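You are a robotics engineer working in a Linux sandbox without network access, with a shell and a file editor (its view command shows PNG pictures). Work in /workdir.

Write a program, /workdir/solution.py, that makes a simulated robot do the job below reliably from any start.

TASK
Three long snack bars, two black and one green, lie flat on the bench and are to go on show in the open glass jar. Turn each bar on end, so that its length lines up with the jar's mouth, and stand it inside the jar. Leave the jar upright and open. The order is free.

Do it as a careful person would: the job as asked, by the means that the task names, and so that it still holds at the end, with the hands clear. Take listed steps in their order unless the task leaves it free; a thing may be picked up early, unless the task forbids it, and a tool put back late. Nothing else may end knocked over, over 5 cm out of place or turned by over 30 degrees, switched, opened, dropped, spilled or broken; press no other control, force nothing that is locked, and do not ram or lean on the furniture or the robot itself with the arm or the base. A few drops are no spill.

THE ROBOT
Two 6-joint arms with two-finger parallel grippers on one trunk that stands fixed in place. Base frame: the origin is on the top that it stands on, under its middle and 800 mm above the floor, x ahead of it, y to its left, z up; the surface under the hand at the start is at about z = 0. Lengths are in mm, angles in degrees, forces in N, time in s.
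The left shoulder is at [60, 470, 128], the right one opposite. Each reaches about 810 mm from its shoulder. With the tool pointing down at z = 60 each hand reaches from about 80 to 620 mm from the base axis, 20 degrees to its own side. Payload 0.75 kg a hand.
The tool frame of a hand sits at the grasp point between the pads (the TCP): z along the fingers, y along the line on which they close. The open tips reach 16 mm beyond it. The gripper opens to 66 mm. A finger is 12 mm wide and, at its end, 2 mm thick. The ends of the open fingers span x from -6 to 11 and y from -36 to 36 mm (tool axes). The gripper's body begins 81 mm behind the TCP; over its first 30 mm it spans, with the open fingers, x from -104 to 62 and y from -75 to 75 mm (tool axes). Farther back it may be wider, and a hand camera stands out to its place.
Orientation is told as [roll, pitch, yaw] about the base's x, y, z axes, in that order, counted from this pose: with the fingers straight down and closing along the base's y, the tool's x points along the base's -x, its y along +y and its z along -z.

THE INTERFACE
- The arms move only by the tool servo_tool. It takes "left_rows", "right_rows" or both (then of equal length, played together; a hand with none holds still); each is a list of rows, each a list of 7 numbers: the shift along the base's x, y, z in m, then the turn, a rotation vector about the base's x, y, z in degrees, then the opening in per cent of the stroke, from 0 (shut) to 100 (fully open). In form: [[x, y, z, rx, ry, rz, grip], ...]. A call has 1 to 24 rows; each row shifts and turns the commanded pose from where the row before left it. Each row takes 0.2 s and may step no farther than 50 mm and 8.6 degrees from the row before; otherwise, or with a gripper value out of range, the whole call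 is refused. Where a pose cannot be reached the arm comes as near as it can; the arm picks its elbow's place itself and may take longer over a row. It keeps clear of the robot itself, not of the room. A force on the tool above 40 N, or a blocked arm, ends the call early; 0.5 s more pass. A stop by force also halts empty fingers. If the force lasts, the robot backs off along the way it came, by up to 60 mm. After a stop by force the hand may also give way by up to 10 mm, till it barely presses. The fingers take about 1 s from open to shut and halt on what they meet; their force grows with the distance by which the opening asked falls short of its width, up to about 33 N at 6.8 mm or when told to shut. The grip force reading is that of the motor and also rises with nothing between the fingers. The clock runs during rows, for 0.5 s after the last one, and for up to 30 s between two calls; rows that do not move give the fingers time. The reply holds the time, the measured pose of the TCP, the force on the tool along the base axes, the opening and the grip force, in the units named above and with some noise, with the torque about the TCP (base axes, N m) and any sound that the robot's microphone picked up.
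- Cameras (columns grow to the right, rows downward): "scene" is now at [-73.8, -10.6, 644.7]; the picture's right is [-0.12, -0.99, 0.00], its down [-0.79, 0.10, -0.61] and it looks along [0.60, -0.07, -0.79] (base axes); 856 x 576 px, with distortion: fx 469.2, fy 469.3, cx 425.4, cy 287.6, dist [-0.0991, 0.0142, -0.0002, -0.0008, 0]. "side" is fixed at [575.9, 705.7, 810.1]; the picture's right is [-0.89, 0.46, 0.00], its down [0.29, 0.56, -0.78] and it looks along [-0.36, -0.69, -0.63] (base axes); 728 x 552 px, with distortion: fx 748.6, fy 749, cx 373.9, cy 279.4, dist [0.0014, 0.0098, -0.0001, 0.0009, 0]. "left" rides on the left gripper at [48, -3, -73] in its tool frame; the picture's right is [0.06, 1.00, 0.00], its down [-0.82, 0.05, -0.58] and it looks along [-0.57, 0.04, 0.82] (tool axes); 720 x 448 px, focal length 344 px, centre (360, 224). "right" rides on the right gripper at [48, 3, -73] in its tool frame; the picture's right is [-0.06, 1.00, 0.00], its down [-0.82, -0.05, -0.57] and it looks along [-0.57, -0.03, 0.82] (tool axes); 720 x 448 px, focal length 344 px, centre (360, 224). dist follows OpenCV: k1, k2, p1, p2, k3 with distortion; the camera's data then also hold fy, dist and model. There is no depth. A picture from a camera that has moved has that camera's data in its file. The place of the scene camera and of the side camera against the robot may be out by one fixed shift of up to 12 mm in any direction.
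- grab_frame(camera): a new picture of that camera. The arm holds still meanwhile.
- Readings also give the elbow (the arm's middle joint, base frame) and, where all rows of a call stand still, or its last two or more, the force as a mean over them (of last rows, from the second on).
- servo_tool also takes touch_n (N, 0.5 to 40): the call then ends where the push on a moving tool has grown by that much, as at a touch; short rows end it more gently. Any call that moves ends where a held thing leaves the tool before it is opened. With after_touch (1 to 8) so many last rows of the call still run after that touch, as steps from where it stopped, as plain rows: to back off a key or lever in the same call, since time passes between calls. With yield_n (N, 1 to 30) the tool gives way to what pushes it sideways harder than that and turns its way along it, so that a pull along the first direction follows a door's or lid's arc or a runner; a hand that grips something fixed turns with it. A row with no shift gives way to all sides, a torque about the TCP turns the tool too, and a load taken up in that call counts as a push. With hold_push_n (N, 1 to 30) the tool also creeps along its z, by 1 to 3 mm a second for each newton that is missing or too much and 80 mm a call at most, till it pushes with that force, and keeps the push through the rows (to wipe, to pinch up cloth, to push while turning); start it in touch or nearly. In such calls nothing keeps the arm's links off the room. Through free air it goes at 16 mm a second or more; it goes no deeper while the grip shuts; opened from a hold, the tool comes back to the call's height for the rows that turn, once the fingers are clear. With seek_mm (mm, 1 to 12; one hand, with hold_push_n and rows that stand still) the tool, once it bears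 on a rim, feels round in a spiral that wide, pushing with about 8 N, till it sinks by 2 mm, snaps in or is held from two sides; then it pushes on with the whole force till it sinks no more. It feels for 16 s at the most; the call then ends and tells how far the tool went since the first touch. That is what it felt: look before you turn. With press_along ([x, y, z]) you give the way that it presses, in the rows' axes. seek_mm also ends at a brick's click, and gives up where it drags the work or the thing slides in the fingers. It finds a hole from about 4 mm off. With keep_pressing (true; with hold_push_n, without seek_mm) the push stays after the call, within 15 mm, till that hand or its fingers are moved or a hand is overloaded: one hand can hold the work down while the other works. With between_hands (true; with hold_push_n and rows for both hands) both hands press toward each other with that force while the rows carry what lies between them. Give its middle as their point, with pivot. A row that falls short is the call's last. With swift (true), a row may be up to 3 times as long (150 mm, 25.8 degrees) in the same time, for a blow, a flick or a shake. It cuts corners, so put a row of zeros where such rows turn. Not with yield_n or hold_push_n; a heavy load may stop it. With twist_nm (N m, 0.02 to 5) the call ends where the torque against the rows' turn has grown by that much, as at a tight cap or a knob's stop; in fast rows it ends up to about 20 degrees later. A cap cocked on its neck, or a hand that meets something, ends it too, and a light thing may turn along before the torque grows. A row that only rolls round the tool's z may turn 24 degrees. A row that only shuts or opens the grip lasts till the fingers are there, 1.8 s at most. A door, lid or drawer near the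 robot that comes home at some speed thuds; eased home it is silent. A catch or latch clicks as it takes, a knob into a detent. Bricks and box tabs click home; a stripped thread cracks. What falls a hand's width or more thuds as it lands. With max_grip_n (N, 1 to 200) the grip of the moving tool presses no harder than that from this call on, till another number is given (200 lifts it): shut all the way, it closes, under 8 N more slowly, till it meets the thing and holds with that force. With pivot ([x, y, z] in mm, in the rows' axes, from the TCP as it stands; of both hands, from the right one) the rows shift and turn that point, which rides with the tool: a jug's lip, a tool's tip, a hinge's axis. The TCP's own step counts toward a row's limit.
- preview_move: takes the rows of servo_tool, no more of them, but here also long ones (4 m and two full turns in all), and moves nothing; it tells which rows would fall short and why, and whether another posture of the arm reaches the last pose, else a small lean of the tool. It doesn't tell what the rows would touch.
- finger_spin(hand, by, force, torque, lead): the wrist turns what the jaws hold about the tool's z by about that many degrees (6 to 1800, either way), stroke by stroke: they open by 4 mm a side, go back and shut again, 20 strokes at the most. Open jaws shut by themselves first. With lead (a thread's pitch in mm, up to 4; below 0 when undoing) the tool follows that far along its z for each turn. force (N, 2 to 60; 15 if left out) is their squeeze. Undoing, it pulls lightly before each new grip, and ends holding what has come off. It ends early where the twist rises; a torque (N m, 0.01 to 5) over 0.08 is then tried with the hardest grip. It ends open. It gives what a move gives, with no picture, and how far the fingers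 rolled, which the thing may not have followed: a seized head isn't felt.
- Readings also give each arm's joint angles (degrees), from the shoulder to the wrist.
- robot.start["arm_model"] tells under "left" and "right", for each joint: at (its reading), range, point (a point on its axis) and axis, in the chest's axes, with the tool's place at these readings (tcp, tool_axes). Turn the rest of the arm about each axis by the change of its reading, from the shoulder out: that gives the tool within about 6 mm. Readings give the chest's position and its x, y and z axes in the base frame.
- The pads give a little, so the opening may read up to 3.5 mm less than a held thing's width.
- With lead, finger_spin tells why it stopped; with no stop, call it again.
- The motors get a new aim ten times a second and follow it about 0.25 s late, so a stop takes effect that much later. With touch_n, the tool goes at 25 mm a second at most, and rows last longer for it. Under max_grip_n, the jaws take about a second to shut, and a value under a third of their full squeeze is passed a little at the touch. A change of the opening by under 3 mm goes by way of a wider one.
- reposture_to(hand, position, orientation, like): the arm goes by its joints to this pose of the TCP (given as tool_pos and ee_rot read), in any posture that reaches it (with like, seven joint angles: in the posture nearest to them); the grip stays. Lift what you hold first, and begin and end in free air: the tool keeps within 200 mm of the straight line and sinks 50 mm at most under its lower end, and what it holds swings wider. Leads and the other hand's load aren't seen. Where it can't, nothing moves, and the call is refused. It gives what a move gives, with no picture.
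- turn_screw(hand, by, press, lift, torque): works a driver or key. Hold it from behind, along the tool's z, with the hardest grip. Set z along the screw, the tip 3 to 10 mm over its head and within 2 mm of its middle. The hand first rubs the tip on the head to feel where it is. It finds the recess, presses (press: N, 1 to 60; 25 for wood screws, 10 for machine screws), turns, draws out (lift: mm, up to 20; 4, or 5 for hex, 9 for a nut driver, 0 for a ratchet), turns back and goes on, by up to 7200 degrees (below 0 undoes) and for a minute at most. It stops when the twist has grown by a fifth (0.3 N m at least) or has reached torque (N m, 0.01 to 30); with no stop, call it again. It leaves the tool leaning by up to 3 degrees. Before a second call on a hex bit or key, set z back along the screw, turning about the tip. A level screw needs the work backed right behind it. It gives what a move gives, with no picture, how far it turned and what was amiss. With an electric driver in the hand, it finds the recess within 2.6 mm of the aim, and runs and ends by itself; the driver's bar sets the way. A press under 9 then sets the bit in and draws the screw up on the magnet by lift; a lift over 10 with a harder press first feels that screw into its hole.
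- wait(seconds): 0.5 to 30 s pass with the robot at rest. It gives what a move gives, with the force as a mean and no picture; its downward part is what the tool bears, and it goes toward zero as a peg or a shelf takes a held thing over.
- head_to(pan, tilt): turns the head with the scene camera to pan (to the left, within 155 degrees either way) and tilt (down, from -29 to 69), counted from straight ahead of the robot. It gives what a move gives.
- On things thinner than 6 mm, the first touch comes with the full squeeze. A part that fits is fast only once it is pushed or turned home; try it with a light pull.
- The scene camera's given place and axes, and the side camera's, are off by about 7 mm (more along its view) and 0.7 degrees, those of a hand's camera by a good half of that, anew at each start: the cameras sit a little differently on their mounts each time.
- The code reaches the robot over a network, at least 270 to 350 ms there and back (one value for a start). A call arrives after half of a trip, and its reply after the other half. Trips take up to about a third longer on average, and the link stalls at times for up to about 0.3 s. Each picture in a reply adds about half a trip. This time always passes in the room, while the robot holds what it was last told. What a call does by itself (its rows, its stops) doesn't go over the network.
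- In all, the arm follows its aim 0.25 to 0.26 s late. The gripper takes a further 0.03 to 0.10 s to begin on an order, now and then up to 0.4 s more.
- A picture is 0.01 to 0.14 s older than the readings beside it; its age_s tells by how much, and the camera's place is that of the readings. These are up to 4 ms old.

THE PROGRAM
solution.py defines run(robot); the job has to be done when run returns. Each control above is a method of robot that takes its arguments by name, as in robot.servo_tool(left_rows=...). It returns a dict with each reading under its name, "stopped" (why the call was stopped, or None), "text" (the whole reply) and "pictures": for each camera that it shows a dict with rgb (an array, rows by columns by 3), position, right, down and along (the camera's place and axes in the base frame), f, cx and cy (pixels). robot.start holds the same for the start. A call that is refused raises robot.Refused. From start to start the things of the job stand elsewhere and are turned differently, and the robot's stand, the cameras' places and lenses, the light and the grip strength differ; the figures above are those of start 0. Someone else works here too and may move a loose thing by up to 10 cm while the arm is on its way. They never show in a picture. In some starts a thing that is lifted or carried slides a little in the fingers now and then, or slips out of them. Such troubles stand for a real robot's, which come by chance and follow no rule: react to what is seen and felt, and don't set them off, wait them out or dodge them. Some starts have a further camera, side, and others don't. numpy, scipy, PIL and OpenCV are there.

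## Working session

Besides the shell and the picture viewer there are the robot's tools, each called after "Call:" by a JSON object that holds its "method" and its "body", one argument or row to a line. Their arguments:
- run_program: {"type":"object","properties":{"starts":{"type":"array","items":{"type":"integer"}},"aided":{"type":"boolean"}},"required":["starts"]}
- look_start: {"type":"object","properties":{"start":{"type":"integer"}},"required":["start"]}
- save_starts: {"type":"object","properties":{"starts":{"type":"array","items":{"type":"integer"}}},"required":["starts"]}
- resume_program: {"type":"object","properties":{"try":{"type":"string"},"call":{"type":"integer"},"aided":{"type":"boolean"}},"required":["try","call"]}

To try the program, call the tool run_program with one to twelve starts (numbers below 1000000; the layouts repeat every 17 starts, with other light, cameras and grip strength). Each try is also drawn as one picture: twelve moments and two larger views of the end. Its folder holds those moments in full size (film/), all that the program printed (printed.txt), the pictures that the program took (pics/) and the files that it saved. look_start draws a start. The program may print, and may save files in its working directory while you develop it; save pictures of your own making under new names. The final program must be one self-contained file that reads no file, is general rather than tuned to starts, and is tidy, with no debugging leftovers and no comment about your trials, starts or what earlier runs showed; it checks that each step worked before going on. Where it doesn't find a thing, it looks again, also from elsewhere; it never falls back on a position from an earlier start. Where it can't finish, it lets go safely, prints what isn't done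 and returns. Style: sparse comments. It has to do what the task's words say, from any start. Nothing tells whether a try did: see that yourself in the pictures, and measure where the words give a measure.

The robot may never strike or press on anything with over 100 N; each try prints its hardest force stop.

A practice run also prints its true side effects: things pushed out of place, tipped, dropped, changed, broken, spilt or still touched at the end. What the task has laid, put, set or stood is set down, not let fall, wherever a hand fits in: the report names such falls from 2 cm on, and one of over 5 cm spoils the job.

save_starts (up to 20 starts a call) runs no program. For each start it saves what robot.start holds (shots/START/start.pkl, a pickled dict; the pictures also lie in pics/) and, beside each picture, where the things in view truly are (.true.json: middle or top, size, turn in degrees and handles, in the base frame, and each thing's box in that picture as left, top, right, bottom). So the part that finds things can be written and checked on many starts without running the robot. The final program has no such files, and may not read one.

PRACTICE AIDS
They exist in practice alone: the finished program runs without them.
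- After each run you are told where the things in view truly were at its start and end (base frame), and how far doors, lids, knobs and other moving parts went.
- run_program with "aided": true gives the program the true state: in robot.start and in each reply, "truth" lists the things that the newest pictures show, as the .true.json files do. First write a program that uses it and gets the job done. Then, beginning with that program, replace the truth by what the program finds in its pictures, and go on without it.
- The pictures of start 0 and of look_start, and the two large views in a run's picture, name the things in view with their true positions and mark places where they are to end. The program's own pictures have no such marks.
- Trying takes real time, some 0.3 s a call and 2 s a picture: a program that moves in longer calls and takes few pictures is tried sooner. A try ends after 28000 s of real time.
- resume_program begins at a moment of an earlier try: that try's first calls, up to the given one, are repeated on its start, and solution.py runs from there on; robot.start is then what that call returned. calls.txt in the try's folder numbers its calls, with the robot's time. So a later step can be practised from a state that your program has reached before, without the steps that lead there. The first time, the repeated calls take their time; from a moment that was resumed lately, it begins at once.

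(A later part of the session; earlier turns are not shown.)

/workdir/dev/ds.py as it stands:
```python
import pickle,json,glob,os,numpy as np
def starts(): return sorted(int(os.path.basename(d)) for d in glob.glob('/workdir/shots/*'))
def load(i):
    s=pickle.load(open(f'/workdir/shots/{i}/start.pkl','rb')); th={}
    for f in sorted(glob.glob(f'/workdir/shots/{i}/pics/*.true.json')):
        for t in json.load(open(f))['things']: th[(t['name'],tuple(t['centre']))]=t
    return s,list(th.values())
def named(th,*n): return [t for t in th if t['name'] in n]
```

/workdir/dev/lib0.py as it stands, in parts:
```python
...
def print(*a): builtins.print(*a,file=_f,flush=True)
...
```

View /workdir/pics/z.png

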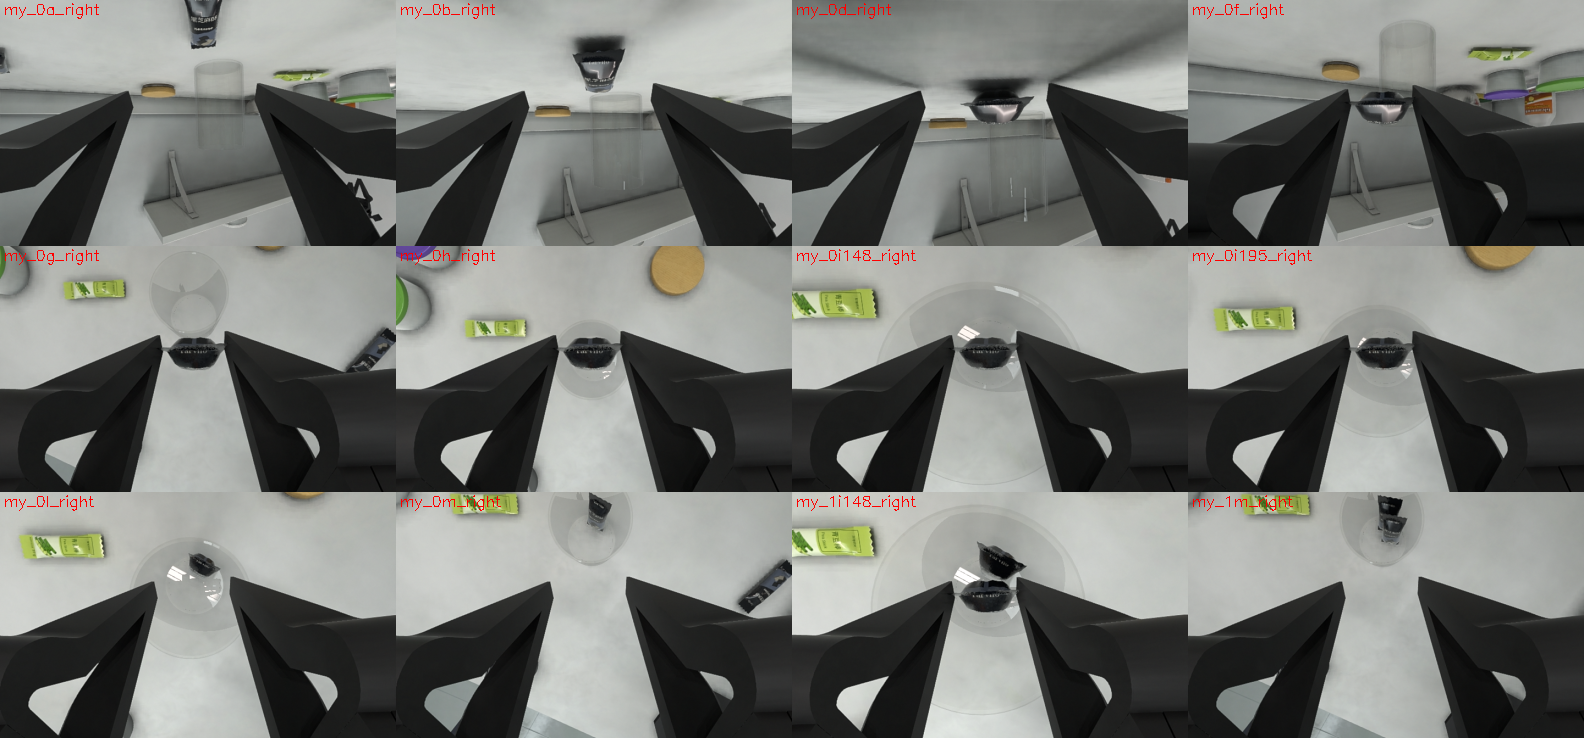

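```bash
cd /workdir/dev; python3 -c "
from ds import *
import cv2
seen={}
for i in starts():
    s,th=load(i); im=s['pictures']['scene']['rgb']
    j=named(th,'glass storage jar')[0]
    if i>=5000 and i<5020: print(i,i%17,j['centre'],j['size'],np.percentile(im.reshape(-1,3),70,axis=0),round(float(cv2.Laplacian(im[:,:,1],cv2.CV_32F).__abs__().mean()),1),s['pictures']['scene']['f'],s['pictures']['right']['f'],s['pictures']['right'].get('dist'))
    for t in th:
        if 'size' in t and any(w in t['name'] for w in ('bar','pea','jar','scale','lid')): seen.setdefault(t['name'],set()).add(tuple(t['size']))
for k,v in seen.items(): print(k,list(v)[:3])
ims=[]
for i in starts()[17:]:
    s,th=load(i); b=json.load(open(f'/workdir/shots/{i}/pics/000_scene.true.json'))['things']; b=named(b,'glass storage jar')[0]['box']
    cx,cy=(b[0]+b[2])//2,(b[1]+b[3])//2
    ims.append(cv2.getRectSubPix(s['pictures']['scene']['rgb'],(130,150),(cx,cy))[:,:,::-1])
cv2.imwrite('/workdir/pics/z.png',np.vstack([np.hstack(ims[k:k+12]) for k in range(0,60,12)]))
"
```

```text
5000 2 [422.0, -32.0, 82.0] [100.0, 100.0, 164.0] [199. 202. 197.] 4.4 494.2 344.1 None
5001 3 [206.0, -105.0, 82.0] [100.0, 100.0, 164.0] [192. 207. 201.] 6.4 480.3 344.1 None
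5002 4 [320.0, -23.0, 82.0] [100.0, 100.0, 164.0] [195. 197. 194.] 7.3 400.0 344.1 None
5003 5 [191.0, -20.0, 82.0] [100.0, 100.0, 164.0] [181. 193. 191.] 5.7 488.4 344.1 None
5004 6 [237.0, -28.0, 82.0] [100.0, 100.0, 164.0] [171. 187. 190.] 4.2 495.8 344.1 None
5005 7 [347.0, -39.0, 82.0] [100.0, 100.0, 164.0] [173. 176. 174.] 4.3 506.4 344.1 None
5006 8 [263.0, -160.0, 82.0] [100.0, 100.0, 164.0] [191. 191. 183.] 4.8 430.8 344.1 None
5007 9 [213.0, -105.0, 82.0] [100.0, 100.0, 164.0] [171. 188. 188.] 4.6 408.0 344.1 None
5008 10 [148.0, 265.0, 82.0] [100.0, 100.0, 164.0] [208. 219. 221.] 4.9 446.8 344.1 None
5009 11 [308.0, -126.0, 82.0] [100.0, 100.0, 164.0] [181. 187. 185.] 4.4 433.9 344.1 None
5010 12 [389.0, -143.0, 82.0] [100.0, 100.0, 164.0] [171. 187. 187.] 6.2 399.5 344.1 None
5011 13 [300.0, -205.0, 82.0] [100.0, 100.0, 164.0] [178. 188. 186.] 5.8 463.8 344.1 None
5012 14 [382.0, 220.0, 82.0] [100.0, 100.0, 164.0] [185. 184. 168.] 4.9 399.5 344.1 None
5013 15 [196.0, -145.0, 82.0] [100.0, 100.0, 164.0] [174. 181. 176.] 4.8 402.3 344.1 None
5014 16 [179.0, 283.0, 82.0] [100.0, 100.0, 164.0] [192. 200. 201.] 5.4 445.2 344.1 None
5015 0 [394.0, -43.0, 82.0] [100.0, 100.0, 164.0] [184. 185. 166.] 5.7 452.7 344.1 None
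5016 1 [157.0, 33.0, 82.0] [100.0, 100.0, 164.0] [145. 157. 158.] 5.1 387.1 344.1 None
5017 2 [422.0, -32.0, 82.0] [100.0, 100.0, 164.0] [192. 208. 214.] 5.2 406.1 344.1 None
5018 3 [206.0, -105.0, 82.0] [100.0, 100.0, 164.0] [167. 177. 182.] 4.7 489.4 344.1 None
5019 4 [320.0, -23.0, 82.0] [100.0, 100.0, 164.0] [193. 200. 188.] 4.7 491.3 344.1 None
sesame bar [(34.0, 125.0, 20.0)]
glass storage jar [(100.0, 100.0, 164.0)]
pea stick pack [(34.0, 125.0, 20.0)]
purple tub lid [(116.0, 116.0, 10.0)]
green tub lid [(116.0, 116.0, 10.0)]
tub with the purple lid [(108.0, 108.0, 65.0)]
tub with the green lid [(108.0, 108.0, 65.0)]
tub with the white lid [(108.0, 108.0, 65.0)]
white tub lid [(116.0, 116.0, 10.0)]
shop scale [(320.0, 360.0, 420.0)]
lid [(100.0, 100.0, 25.0)]
shop scale plug [(36.0, 40.0, 43.0)]
```

```bash
cd /workdir; ls; ls dev; cat dev/lib0.py; cat dev/kin.py
```

```text
dev
ls_truth.py
pics
runs
shots
solution.py
start0
ds.py
e1.py
e2.py
e3.py
e4.py
e5.py
e6.py
kin.py
last.sh
lib0.py
mont.py
t.py
import numpy as np, pickle, time, cv2
from scipy.spatial.transform import Rotation as Rot
R0 = np.diag([-1.0, 1.0, -1.0])
def rpy2R(r): return Rot.from_euler('xyz', r, degrees=True).as_matrix() @ R0
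def R2rpy(R): return Rot.from_matrix(R @ R0).as_euler('xyz', degrees=True)
def rot(axis, deg):
    a=np.asarray(axis,float); return Rot.from_rotvec(a/np.linalg.norm(a)*np.radians(deg)).as_matrix()
LOG=[]
def slim(r):
    o={k:v for k,v in r.items() if k not in('pictures','text')}
    o['pictures']={c:{k:v for k,v in p.items() if k!='rgb'} for c,p in r.get('pictures',{}).items()}
    return o
class Arm:
    def __init__(s,robot,side):
        s.rb=robot; s.side=side; s.r=robot.start
        s.p,s.R=s.meas(); s.g=100
    def meas(s):
        return np.array(s.r[s.side+'_tool_pos']), rpy2R(s.r[s.side+'_ee_rot'])
    def rows(s,rows,tag='',**kw):
        s.r=s.rb.servo_tool(**{s.side+'_rows':rows},**kw)
        p,R=s.meas()
        print(tag,'t',s.r['time_s'],'cmd',s.p.round(1),'err',(p-s.p).round(1),'rot',np.degrees(Rot.from_matrix(R@s.R.T).as_rotvec()).round(1),'F',s.r[s.side+'_force'],'w',s.r[s.side+'_gripper_width'],s.r[s.side+'_grasp_force'],'q',s.r[s.side+'_joint angles'],s.r['stopped'])
        LOG.append((tag,s.p.copy(),s.R.copy(),slim(s.r)))
        return s.r
    def go(s,p=None,R=None,g=None,step=30,ang=7,hold=0,tag='',**kw):
        p=s.p if p is None else np.array(p,float); R=s.R if R is None else R
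        if g is not None: s.g=g
        d=p-s.p; w=np.degrees(Rot.from_matrix(R@s.R.T).as_rotvec())
        n=max(1,int(np.ceil(max(np.linalg.norm(d)/step,np.linalg.norm(w)/ang))))
        rows=[list(d/n/1000)+list(w/n)+[s.g]]*n+[[0]*6+[s.g]]*hold
        s.p,s.R=p,R
        for i in range(0,len(rows),24): r=s.rows(rows[i:i+24],tag,**kw)
        return r
    def shot(s,cam,tag):
        r=s.rb.grab_frame(camera=cam)
        pic=r['pictures'][cam]
        cv2.imwrite(f'my_{tag}_{cam}.png',pic['rgb'][:,:,::-1])
        LOG.append((f'my_{tag}_{cam}',s.p.copy(),s.R.copy(),slim(r)))
        return r
def dump(): pickle.dump(LOG,open('log.pkl','wb'))
def bars(r,near=None):
    o=[(t['name'][:3],t['centre'],t['yaw'],t['tilt']) for t in r['truth'] if t['name'] in('sesame bar','pea stick pack','glass storage jar')]
    if near is not None: o=min(o,key=lambda t:np.linalg.norm(np.array(t[1])-near))
    return o
def settle(a,p,R=None,n=2,tag='settle',**kw):
    p=np.array(p,float); R=a.meas()[1] if R is None else R
    for i in range(n):
        m,Q=a.meas()
        a.go(a.p+(p-m),R@Q.T@a.R,tag=tag,**kw)
import builtins
_f=open('out.txt','w')
def print(*a): builtins.print(*a,file=_f,flush=True)
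def barpose(a,near,cam='scene'):
    r=a.rb.grab_frame(camera=cam); t=bars(r,near); y=np.radians(t[2]+90); u=np.array([np.cos(y),np.sin(y),0]); c=np.array(t[1])
    if u@(c-[60,-470*SGN[a.side],10])<0: u=-u
    return c,u
def azi(u): return np.degrees(np.arctan2(u[1],u[0]))
SGN={'left':-1.0,'right':1.0}
T0=np.array([[0,0,1.],[0,1,0],[-1,0,0]])
LO=np.array([-175,-104,2,-175,-105,-175.]); HI=np.array([175,70,178,175,126,175.])
def Rx(a): return rot([1,0,0],a)
def Ry(a): return rot([0,1,0],a)
def Rz(a): return rot([0,0,1],a)
def fk(side,q,full=False):
    s=SGN[side]; S=np.array([60,-470*s,128.])
    A=Rz(s*q[0])@Ry(q[1]); E=S+A@[60,0,300]
    B=A@Ry(q[2]-90); W=E+B@[300,0,0]
    C=B@Rx(s*q[3])@Ry(q[4])@Rx(s*q[5])
    p=W+C@[200,0,0]
    return (p,C@T0,S,E,W) if full else (p,C@T0)
def ik(side,p,R):
    s=SGN[side]; S=np.array([60,-470*s,128.])
    W=np.asarray(p)-200*R[:,2]-S
    a=np.hypot(60,300); off=np.degrees(np.arctan2(60,300))
    r=np.hypot(W[0],W[1]); d=np.hypot(r,W[2])
    c=(d*d-a*a-300**2)/(2*a*300)
    if abs(c)>1: return []
    bend=np.degrees(np.arccos(c))
    az=np.degrees(np.arctan2(W[1],W[0]))
    q2=np.degrees(np.arctan2(r,W[2]))-np.degrees(np.arctan2(300*np.sin(np.radians(bend)),a+300*c))-off
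    q4=bend+off
    M=(Rz(az)@Ry(q2+q4-90)).T@R@T0.T
    out=[]
    for f in (1,-1):
        q6=f*np.degrees(np.arccos(np.clip(M[0,0],-1,1)))
        q5=np.degrees(np.arctan2(f*M[1,0],-f*M[2,0]))
        q7=np.degrees(np.arctan2(f*M[0,1],f*M[0,2]))
        q=np.array([s*az,q2,q4,s*q5,q6,s*q7])
        if (q>=LO).all() and (q<=HI).all(): out.append(q)
    return out
def q6of(r,side): q=r[side+'_joint angles']; return np.array(q[:2]+q[3:])
def q7of(q): return [float(v) for v in (q[0],q[1],0,q[2],q[3],q[4],q[5])]
def toolR(az,tilt,roll=0):
    return Rz(az)@Ry(-tilt)@R0@Rz(roll)
def move(a,p,R,g=None,step=30,ang=7,tag='',**kw):
    p=np.array(p,float)
    if g is not None: a.g=g
    q0=q6of(a.r,a.side); s=[q for q in ik(a.side,p,R) if q[4]>0]
    if not s: raise RuntimeError(f'no ik {p}')
    q1=s[0]
    n=max(1,int(np.ceil(max(np.linalg.norm(p-a.p)/step,np.abs(q1-q0).sum()*0.85/ang))))
    E=fk(a.side,q0)[1].T@a.R; e=Rot.from_matrix(E).as_rotvec()
    rows=[]; P0=a.p.copy(); Pp,Rp=a.p,a.R
    for i in range(1,n+1):
        t=i/n; P=P0+(p-P0)*t; Q=fk(a.side,q0+(q1-q0)*t)[1]@Rot.from_rotvec(e*(1-t)).as_matrix()
        rows.append(list((P-Pp)/1000)+list(np.degrees(Rot.from_matrix(Q@Rp.T).as_rotvec()))+[a.g]); Pp,Rp=P,Q
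    a.p,a.R=Pp,Rp
    for i in range(0,n,24): r=a.rows(rows[i:i+24],tag,**kw)
    return r
def vec(az): return np.array([np.cos(np.radians(az)),np.sin(np.radians(az)),0])
def full(r,near):
    t=[t for t in r['truth'] if t['name'] in('sesame bar','pea stick pack')]
    return min(t,key=lambda t:np.linalg.norm(np.array(t['centre'])-near))
Z=np.array([0,0,1.])
def mv(a,p,R=None,g=None,step=30,ang=7,tag='',hold=0,joint=True,**kw):
    a.p,a.R=a.meas()
    R=a.R if R is None else R
    if not joint: return a.go(p,R,g=g,step=step,ang=ang,tag=tag,hold=hold,**kw)
    return move(a,p,R,g,step,ang,tag,**kw)
def pinchR(u,e,sx):
    z=u*np.cos(np.radians(e))-Z*np.sin(np.radians(e)); x=np.cross(Z,u)*sx
    return np.c_[x,np.cross(z,x),z]
```

```bash
cd /workdir; cat dev/e6.py; cat dev/ds.py dev/mont.py dev/last.sh; ls runs
```

```text
def run(robot):
    a=Arm(robot,'right')
    robot.head_to(pan=-20,tilt=55)
    r=robot.grab_frame(camera='scene'); B=bars(r)
    todo=[np.array(b[1]) for b in B if b[0]=='ses']
    for k,c in enumerate(todo):
        c,u=barpose(a,c)
        mv(a,c-u*60+[0,0,250],toolR(azi(u),20),g=100,tag='above'); a.shot('right',f'{k}_0')
        c,u=barpose(a,c); R=toolR(azi(u),54); z=R[:,2]; E=(c-u*62.5)*[1,1,0]
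        tcp=lambda tip: tip-16*z
        mv(a,tcp(E-u*40+Z*100),R,tag='pre'); a.shot('right',f'{k}a')
        mv(a,tcp(E-u*20+Z*45),R,tag='pre'); a.shot('right',f'{k}b')
        mv(a,tcp(E+u*13+Z*28),R,tag='pre'); a.shot('right',f'{k}c')
        mv(a,tcp(E+u*13+Z*20),R,tag='pre')
        r=a.go(a.p-Z*28,step=2,tag='touch',touch_n=4); a.shot('right',f'{k}d')
        a.p,a.R=a.meas()
        a.go(a.p+Z*5,g=0,hold=1,tag='shut',max_grip_n=15); r=a.shot('right',f'{k}e'); print(full(r,c))
        mv(a,a.p+Z*150,tag='lift'); r=a.shot('right',f'{k}f'); print(full(r,c+Z*150))
        r=robot.grab_frame(camera='scene'); J=np.array([b[1] for b in bars(r) if b[0]=='gla'][0])*[1,1,0]
        az=azi(J-[60,-470,0])-30; h=vec(az); R=toolR(az,33,180); z=R[:,2]
        mv(a,[a.p[0],a.p[1],300],tag='up')
        mv(a,tcp(J-h*70+Z*300),R,tag='tojar'); r=a.shot('right',f'{k}g'); print(full(r,a.p))
        mv(a,tcp(J+h*(12-20*k)+Z*300),R,tag='over'); r=a.shot('right',f'{k}h'); print(full(r,a.p)); a.shot('scene',f'{k}h')
        for zz,t in ((240,33),(195,28),(165,25),(148,25)):
            R=toolR(az,t,180); z=R[:,2]
            mv(a,tcp(J+h*(22-10*k)+Z*zz),R,step=10,tag=f'in{zz}'); r=a.shot('right',f'{k}i{zz}'); print(full(r,a.p),bars(r,J+82*Z)[1:3])
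        a.shot('scene',f'{k}j'); a.shot('side',f'{k}j')
        a.go(g=60,hold=3,tag='rel'); r=a.shot('right',f'{k}k'); print(bars(r))
        mv(a,a.p+Z*60-z*30,tag='out'); r=a.shot('right',f'{k}l'); print(bars(r))
        mv(a,tcp(J-h*70+Z*300),tag='out');a.shot('right',f'{k}m'); a.shot('scene',f'{k}m')
    dump()
import pickle,json,glob,os,numpy as np
def starts(): return sorted(int(os.path.basename(d)) for d in glob.glob('/workdir/shots/*'))
def load(i):
    s=pickle.load(open(f'/workdir/shots/{i}/start.pkl','rb')); th={}
    for f in sorted(glob.glob(f'/workdir/shots/{i}/pics/*.true.json')):
        for t in json.load(open(f))['things']: th[(t['name'],tuple(t['centre']))]=t
    return s,list(th.values())
def named(th,*n): return [t for t in th if t['name'] in n]
import sys,cv2,numpy as np,glob,os
# mont.py dir scale cols names...
d=sys.argv[1]
if d=='last': d=sorted(glob.glob('/workdir/runs/*'))[-1]
elif not os.path.isdir(d): d=glob.glob(f'/workdir/runs/{d}*')[0]
s=float(sys.argv[2]); n=int(sys.argv[3]); ims=[]
for k in sys.argv[4:]:
    for f in sorted(glob.glob(f'{d}/my_{k}.png')+glob.glob(f'{d}/{k}.png')+glob.glob(f'{d}/pics/{k}.png')):
        im=cv2.resize(cv2.imread(f),(int(720*s),int(448*s)),interpolation=cv2.INTER_AREA)
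        cv2.putText(im,os.path.basename(f)[:-4],(3,14),0,.5,(0,0,255),1); ims.append(im)
while len(ims)%n: ims.append(ims[0]*0)
cv2.imwrite('/workdir/pics/z.png',np.vstack([np.hstack(ims[k:k+n]) for k in range(0,len(ims),n)]))
cd /workdir/runs; d=$(ls -d * | tail -1); echo $d; sed -e 's/ q \[[^]]*\]//' $d/out.txt | cut -c1-200
002_start0
003_start0
004_start0
005_start0
006_start4
007_start4
008_start4
009_start4
```

View /workdir/pics/z.png

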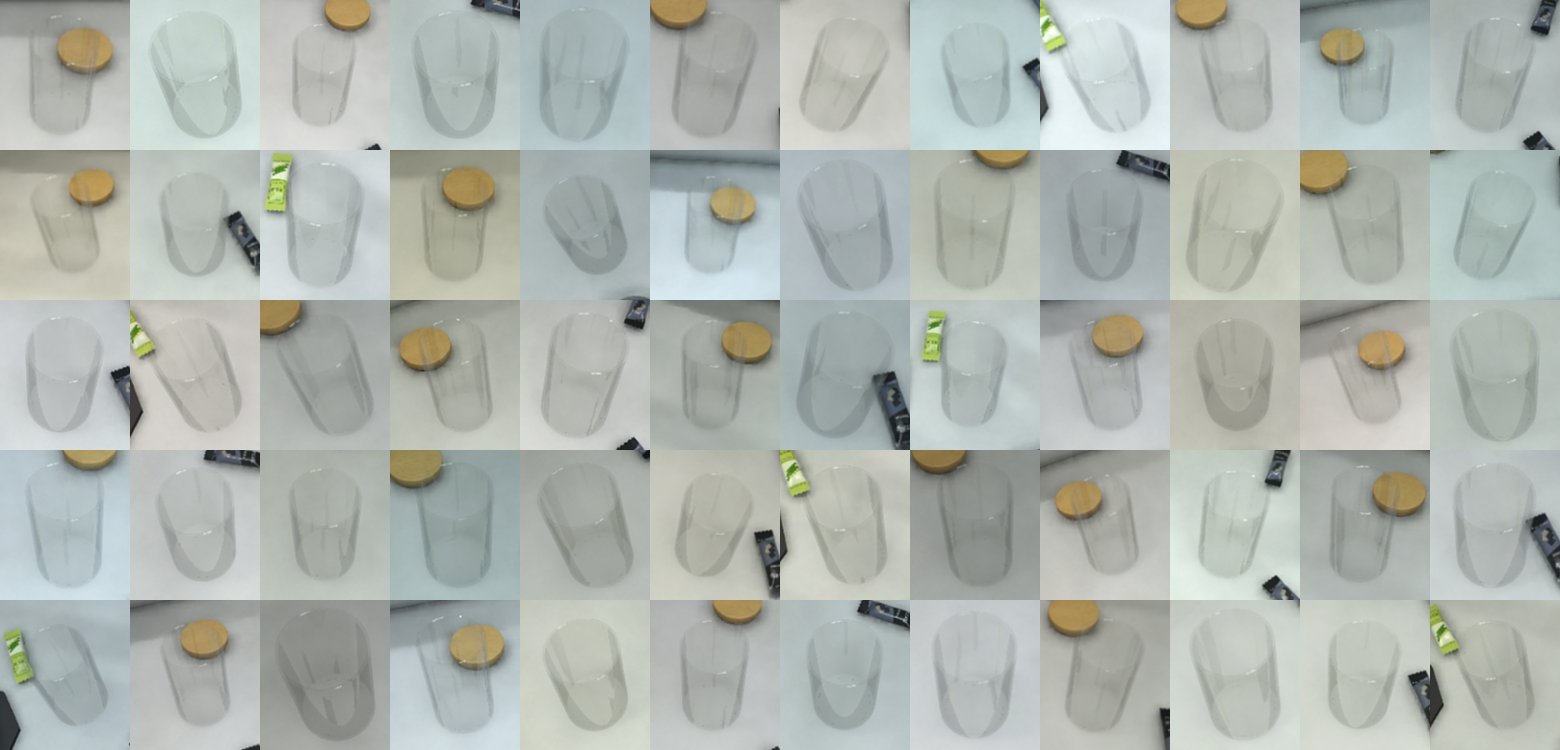

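View /workdir/start0/pics/000_scene.png

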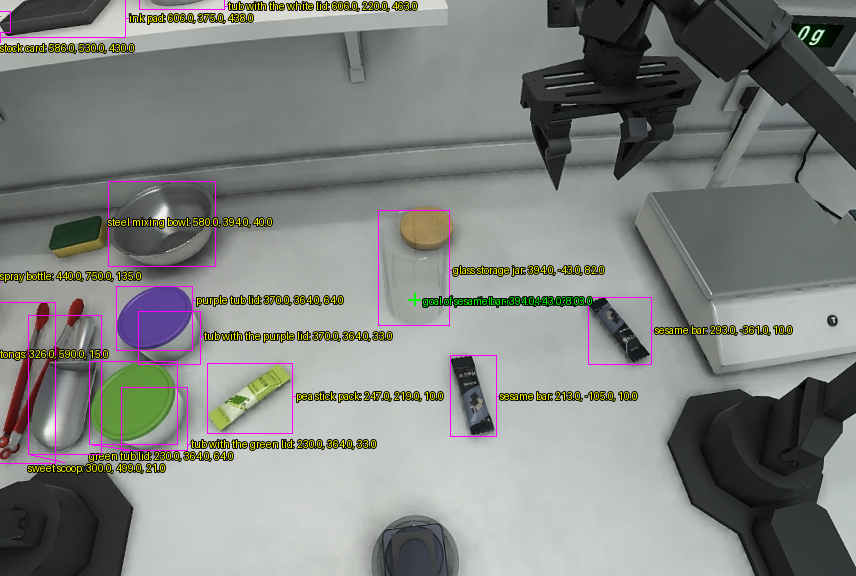

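```bash
cd /workdir; python dev/mont.py 009 0.66 3 0_0_right 0a_right 0b_right 0c_right 0e_right 0f_right 0g_right 0h_right 0i240_right 0i148_right 0m_right 1h_right; cp pics/z.png pics/z1.png
cat > dev/t.py <<'E'
from ds import *
import cv2
ims=[]
for i in range(17):
    s,th=load(i); im=s['pictures']['scene']['rgb'][:,:,::-1].copy(); im=cv2.resize(im,(500,336),interpolation=cv2.INTER_AREA); cv2.putText(im,str(i),(5,330),0,1,(0,0,255),2); ims.append(im)
    print(i,s['head pan, tilt'],[(t['name'][:3],[int(v) for v in t['centre'][:2]],int(t['yaw']+90)%180) for t in named(th,'sesame bar','pea stick pack','glass storage jar')])
ims+= [ims[0]*0]*3
cv2.imwrite('/workdir/pics/z2.png',np.vstack([np.hstack(ims[k:k+4]) for k in range(0,20,4)]))
E
cd dev; python t.py
```

```text
0 [-7.0, 52.6] [('ses', [213, -105], 5), ('gla', [394, -43], 80), ('pea', [247, 219], 127), ('ses', [293, -361], 16)]
1 [14.8, 68.8] [('ses', [52, -145], 77), ('gla', [157, 33], 39), ('pea', [221, 281], 129), ('ses', [272, -243], 75)]
2 [-20.4, 55.5] [('ses', [254, -228], 12), ('gla', [422, -32], 22), ('pea', [162, 171], 38), ('ses', [353, -355], 79)]
3 [-32.2, 60.2] [('ses', [126, -337], 142), ('gla', [206, -105], 112), ('pea', [313, 64], 123), ('ses', [342, -365], 57)]
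4 [-16.1, 66.2] [('ses', [176, -141], 30), ('gla', [320, -23], 153), ('pea', [278, 184], 119), ('ses', [415, -388], 166)]
5 [0.8, 60.6] [('ses', [351, -113], 66), ('gla', [191, -20], 84), ('pea', [369, 246], 20), ('ses', [407, -261], 102)]
6 [10.6, 58.6] [('ses', [96, -187], 179), ('gla', [237, -28], 27), ('pea', [186, 197], 96), ('ses', [460, -295], 172)]
7 [-6.1, 49.4] [('ses', [302, -176], 8), ('gla', [347, -39], 75), ('pea', [301, 180], 45), ('ses', [322, -255], 14)]
8 [-17.2, 55.3] [('ses', [148, -268], 103), ('gla', [263, -160], 37), ('pea', [245, 13], 66), ('ses', [432, -349], 172)]
9 [-5.6, 60.9] [('ses', [187, -222], 8), ('gla', [213, -105], 108), ('pea', [394, 85], 19), ('ses', [390, -298], 4)]
10 [33.2, 64.4] [('ses', [80, 109], 22), ('gla', [148, 265], 102), ('pea', [241, 458], 53), ('ses', [412, 42], 82)]
11 [-23.4, 62.5] [('ses', [220, -351], 33), ('gla', [308, -126], 162), ('pea', [121, 29], 81), ('ses', [395, -422], 155)]
12 [-30.6, 47.4] [('ses', [187, -281], 106), ('gla', [389, -143], 38), ('pea', [291, 61], 38), ('ses', [283, -399], 156)]
13 [-14.9, 58.8] [('ses', [171, -284], 23), ('gla', [300, -205], 1), ('pea', [300, 10], 26), ('ses', [487, -381], 147)]
14 [20.2, 57.2] [('ses', [177, 80], 157), ('gla', [382, 220], 74), ('pea', [113, 307], 60), ('ses', [305, -98], 168)]
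15 [-9.9, 55.0] [('ses', [168, -232], 2), ('gla', [196, -145], 2), ('pea', [304, 88], 137), ('ses', [437, -391], 115)]
16 [15.9, 54.0] [('ses', [163, 130], 154), ('gla', [179, 283], 113), ('pea', [242, 436], 38), ('ses', [413, 103], 92)]
```

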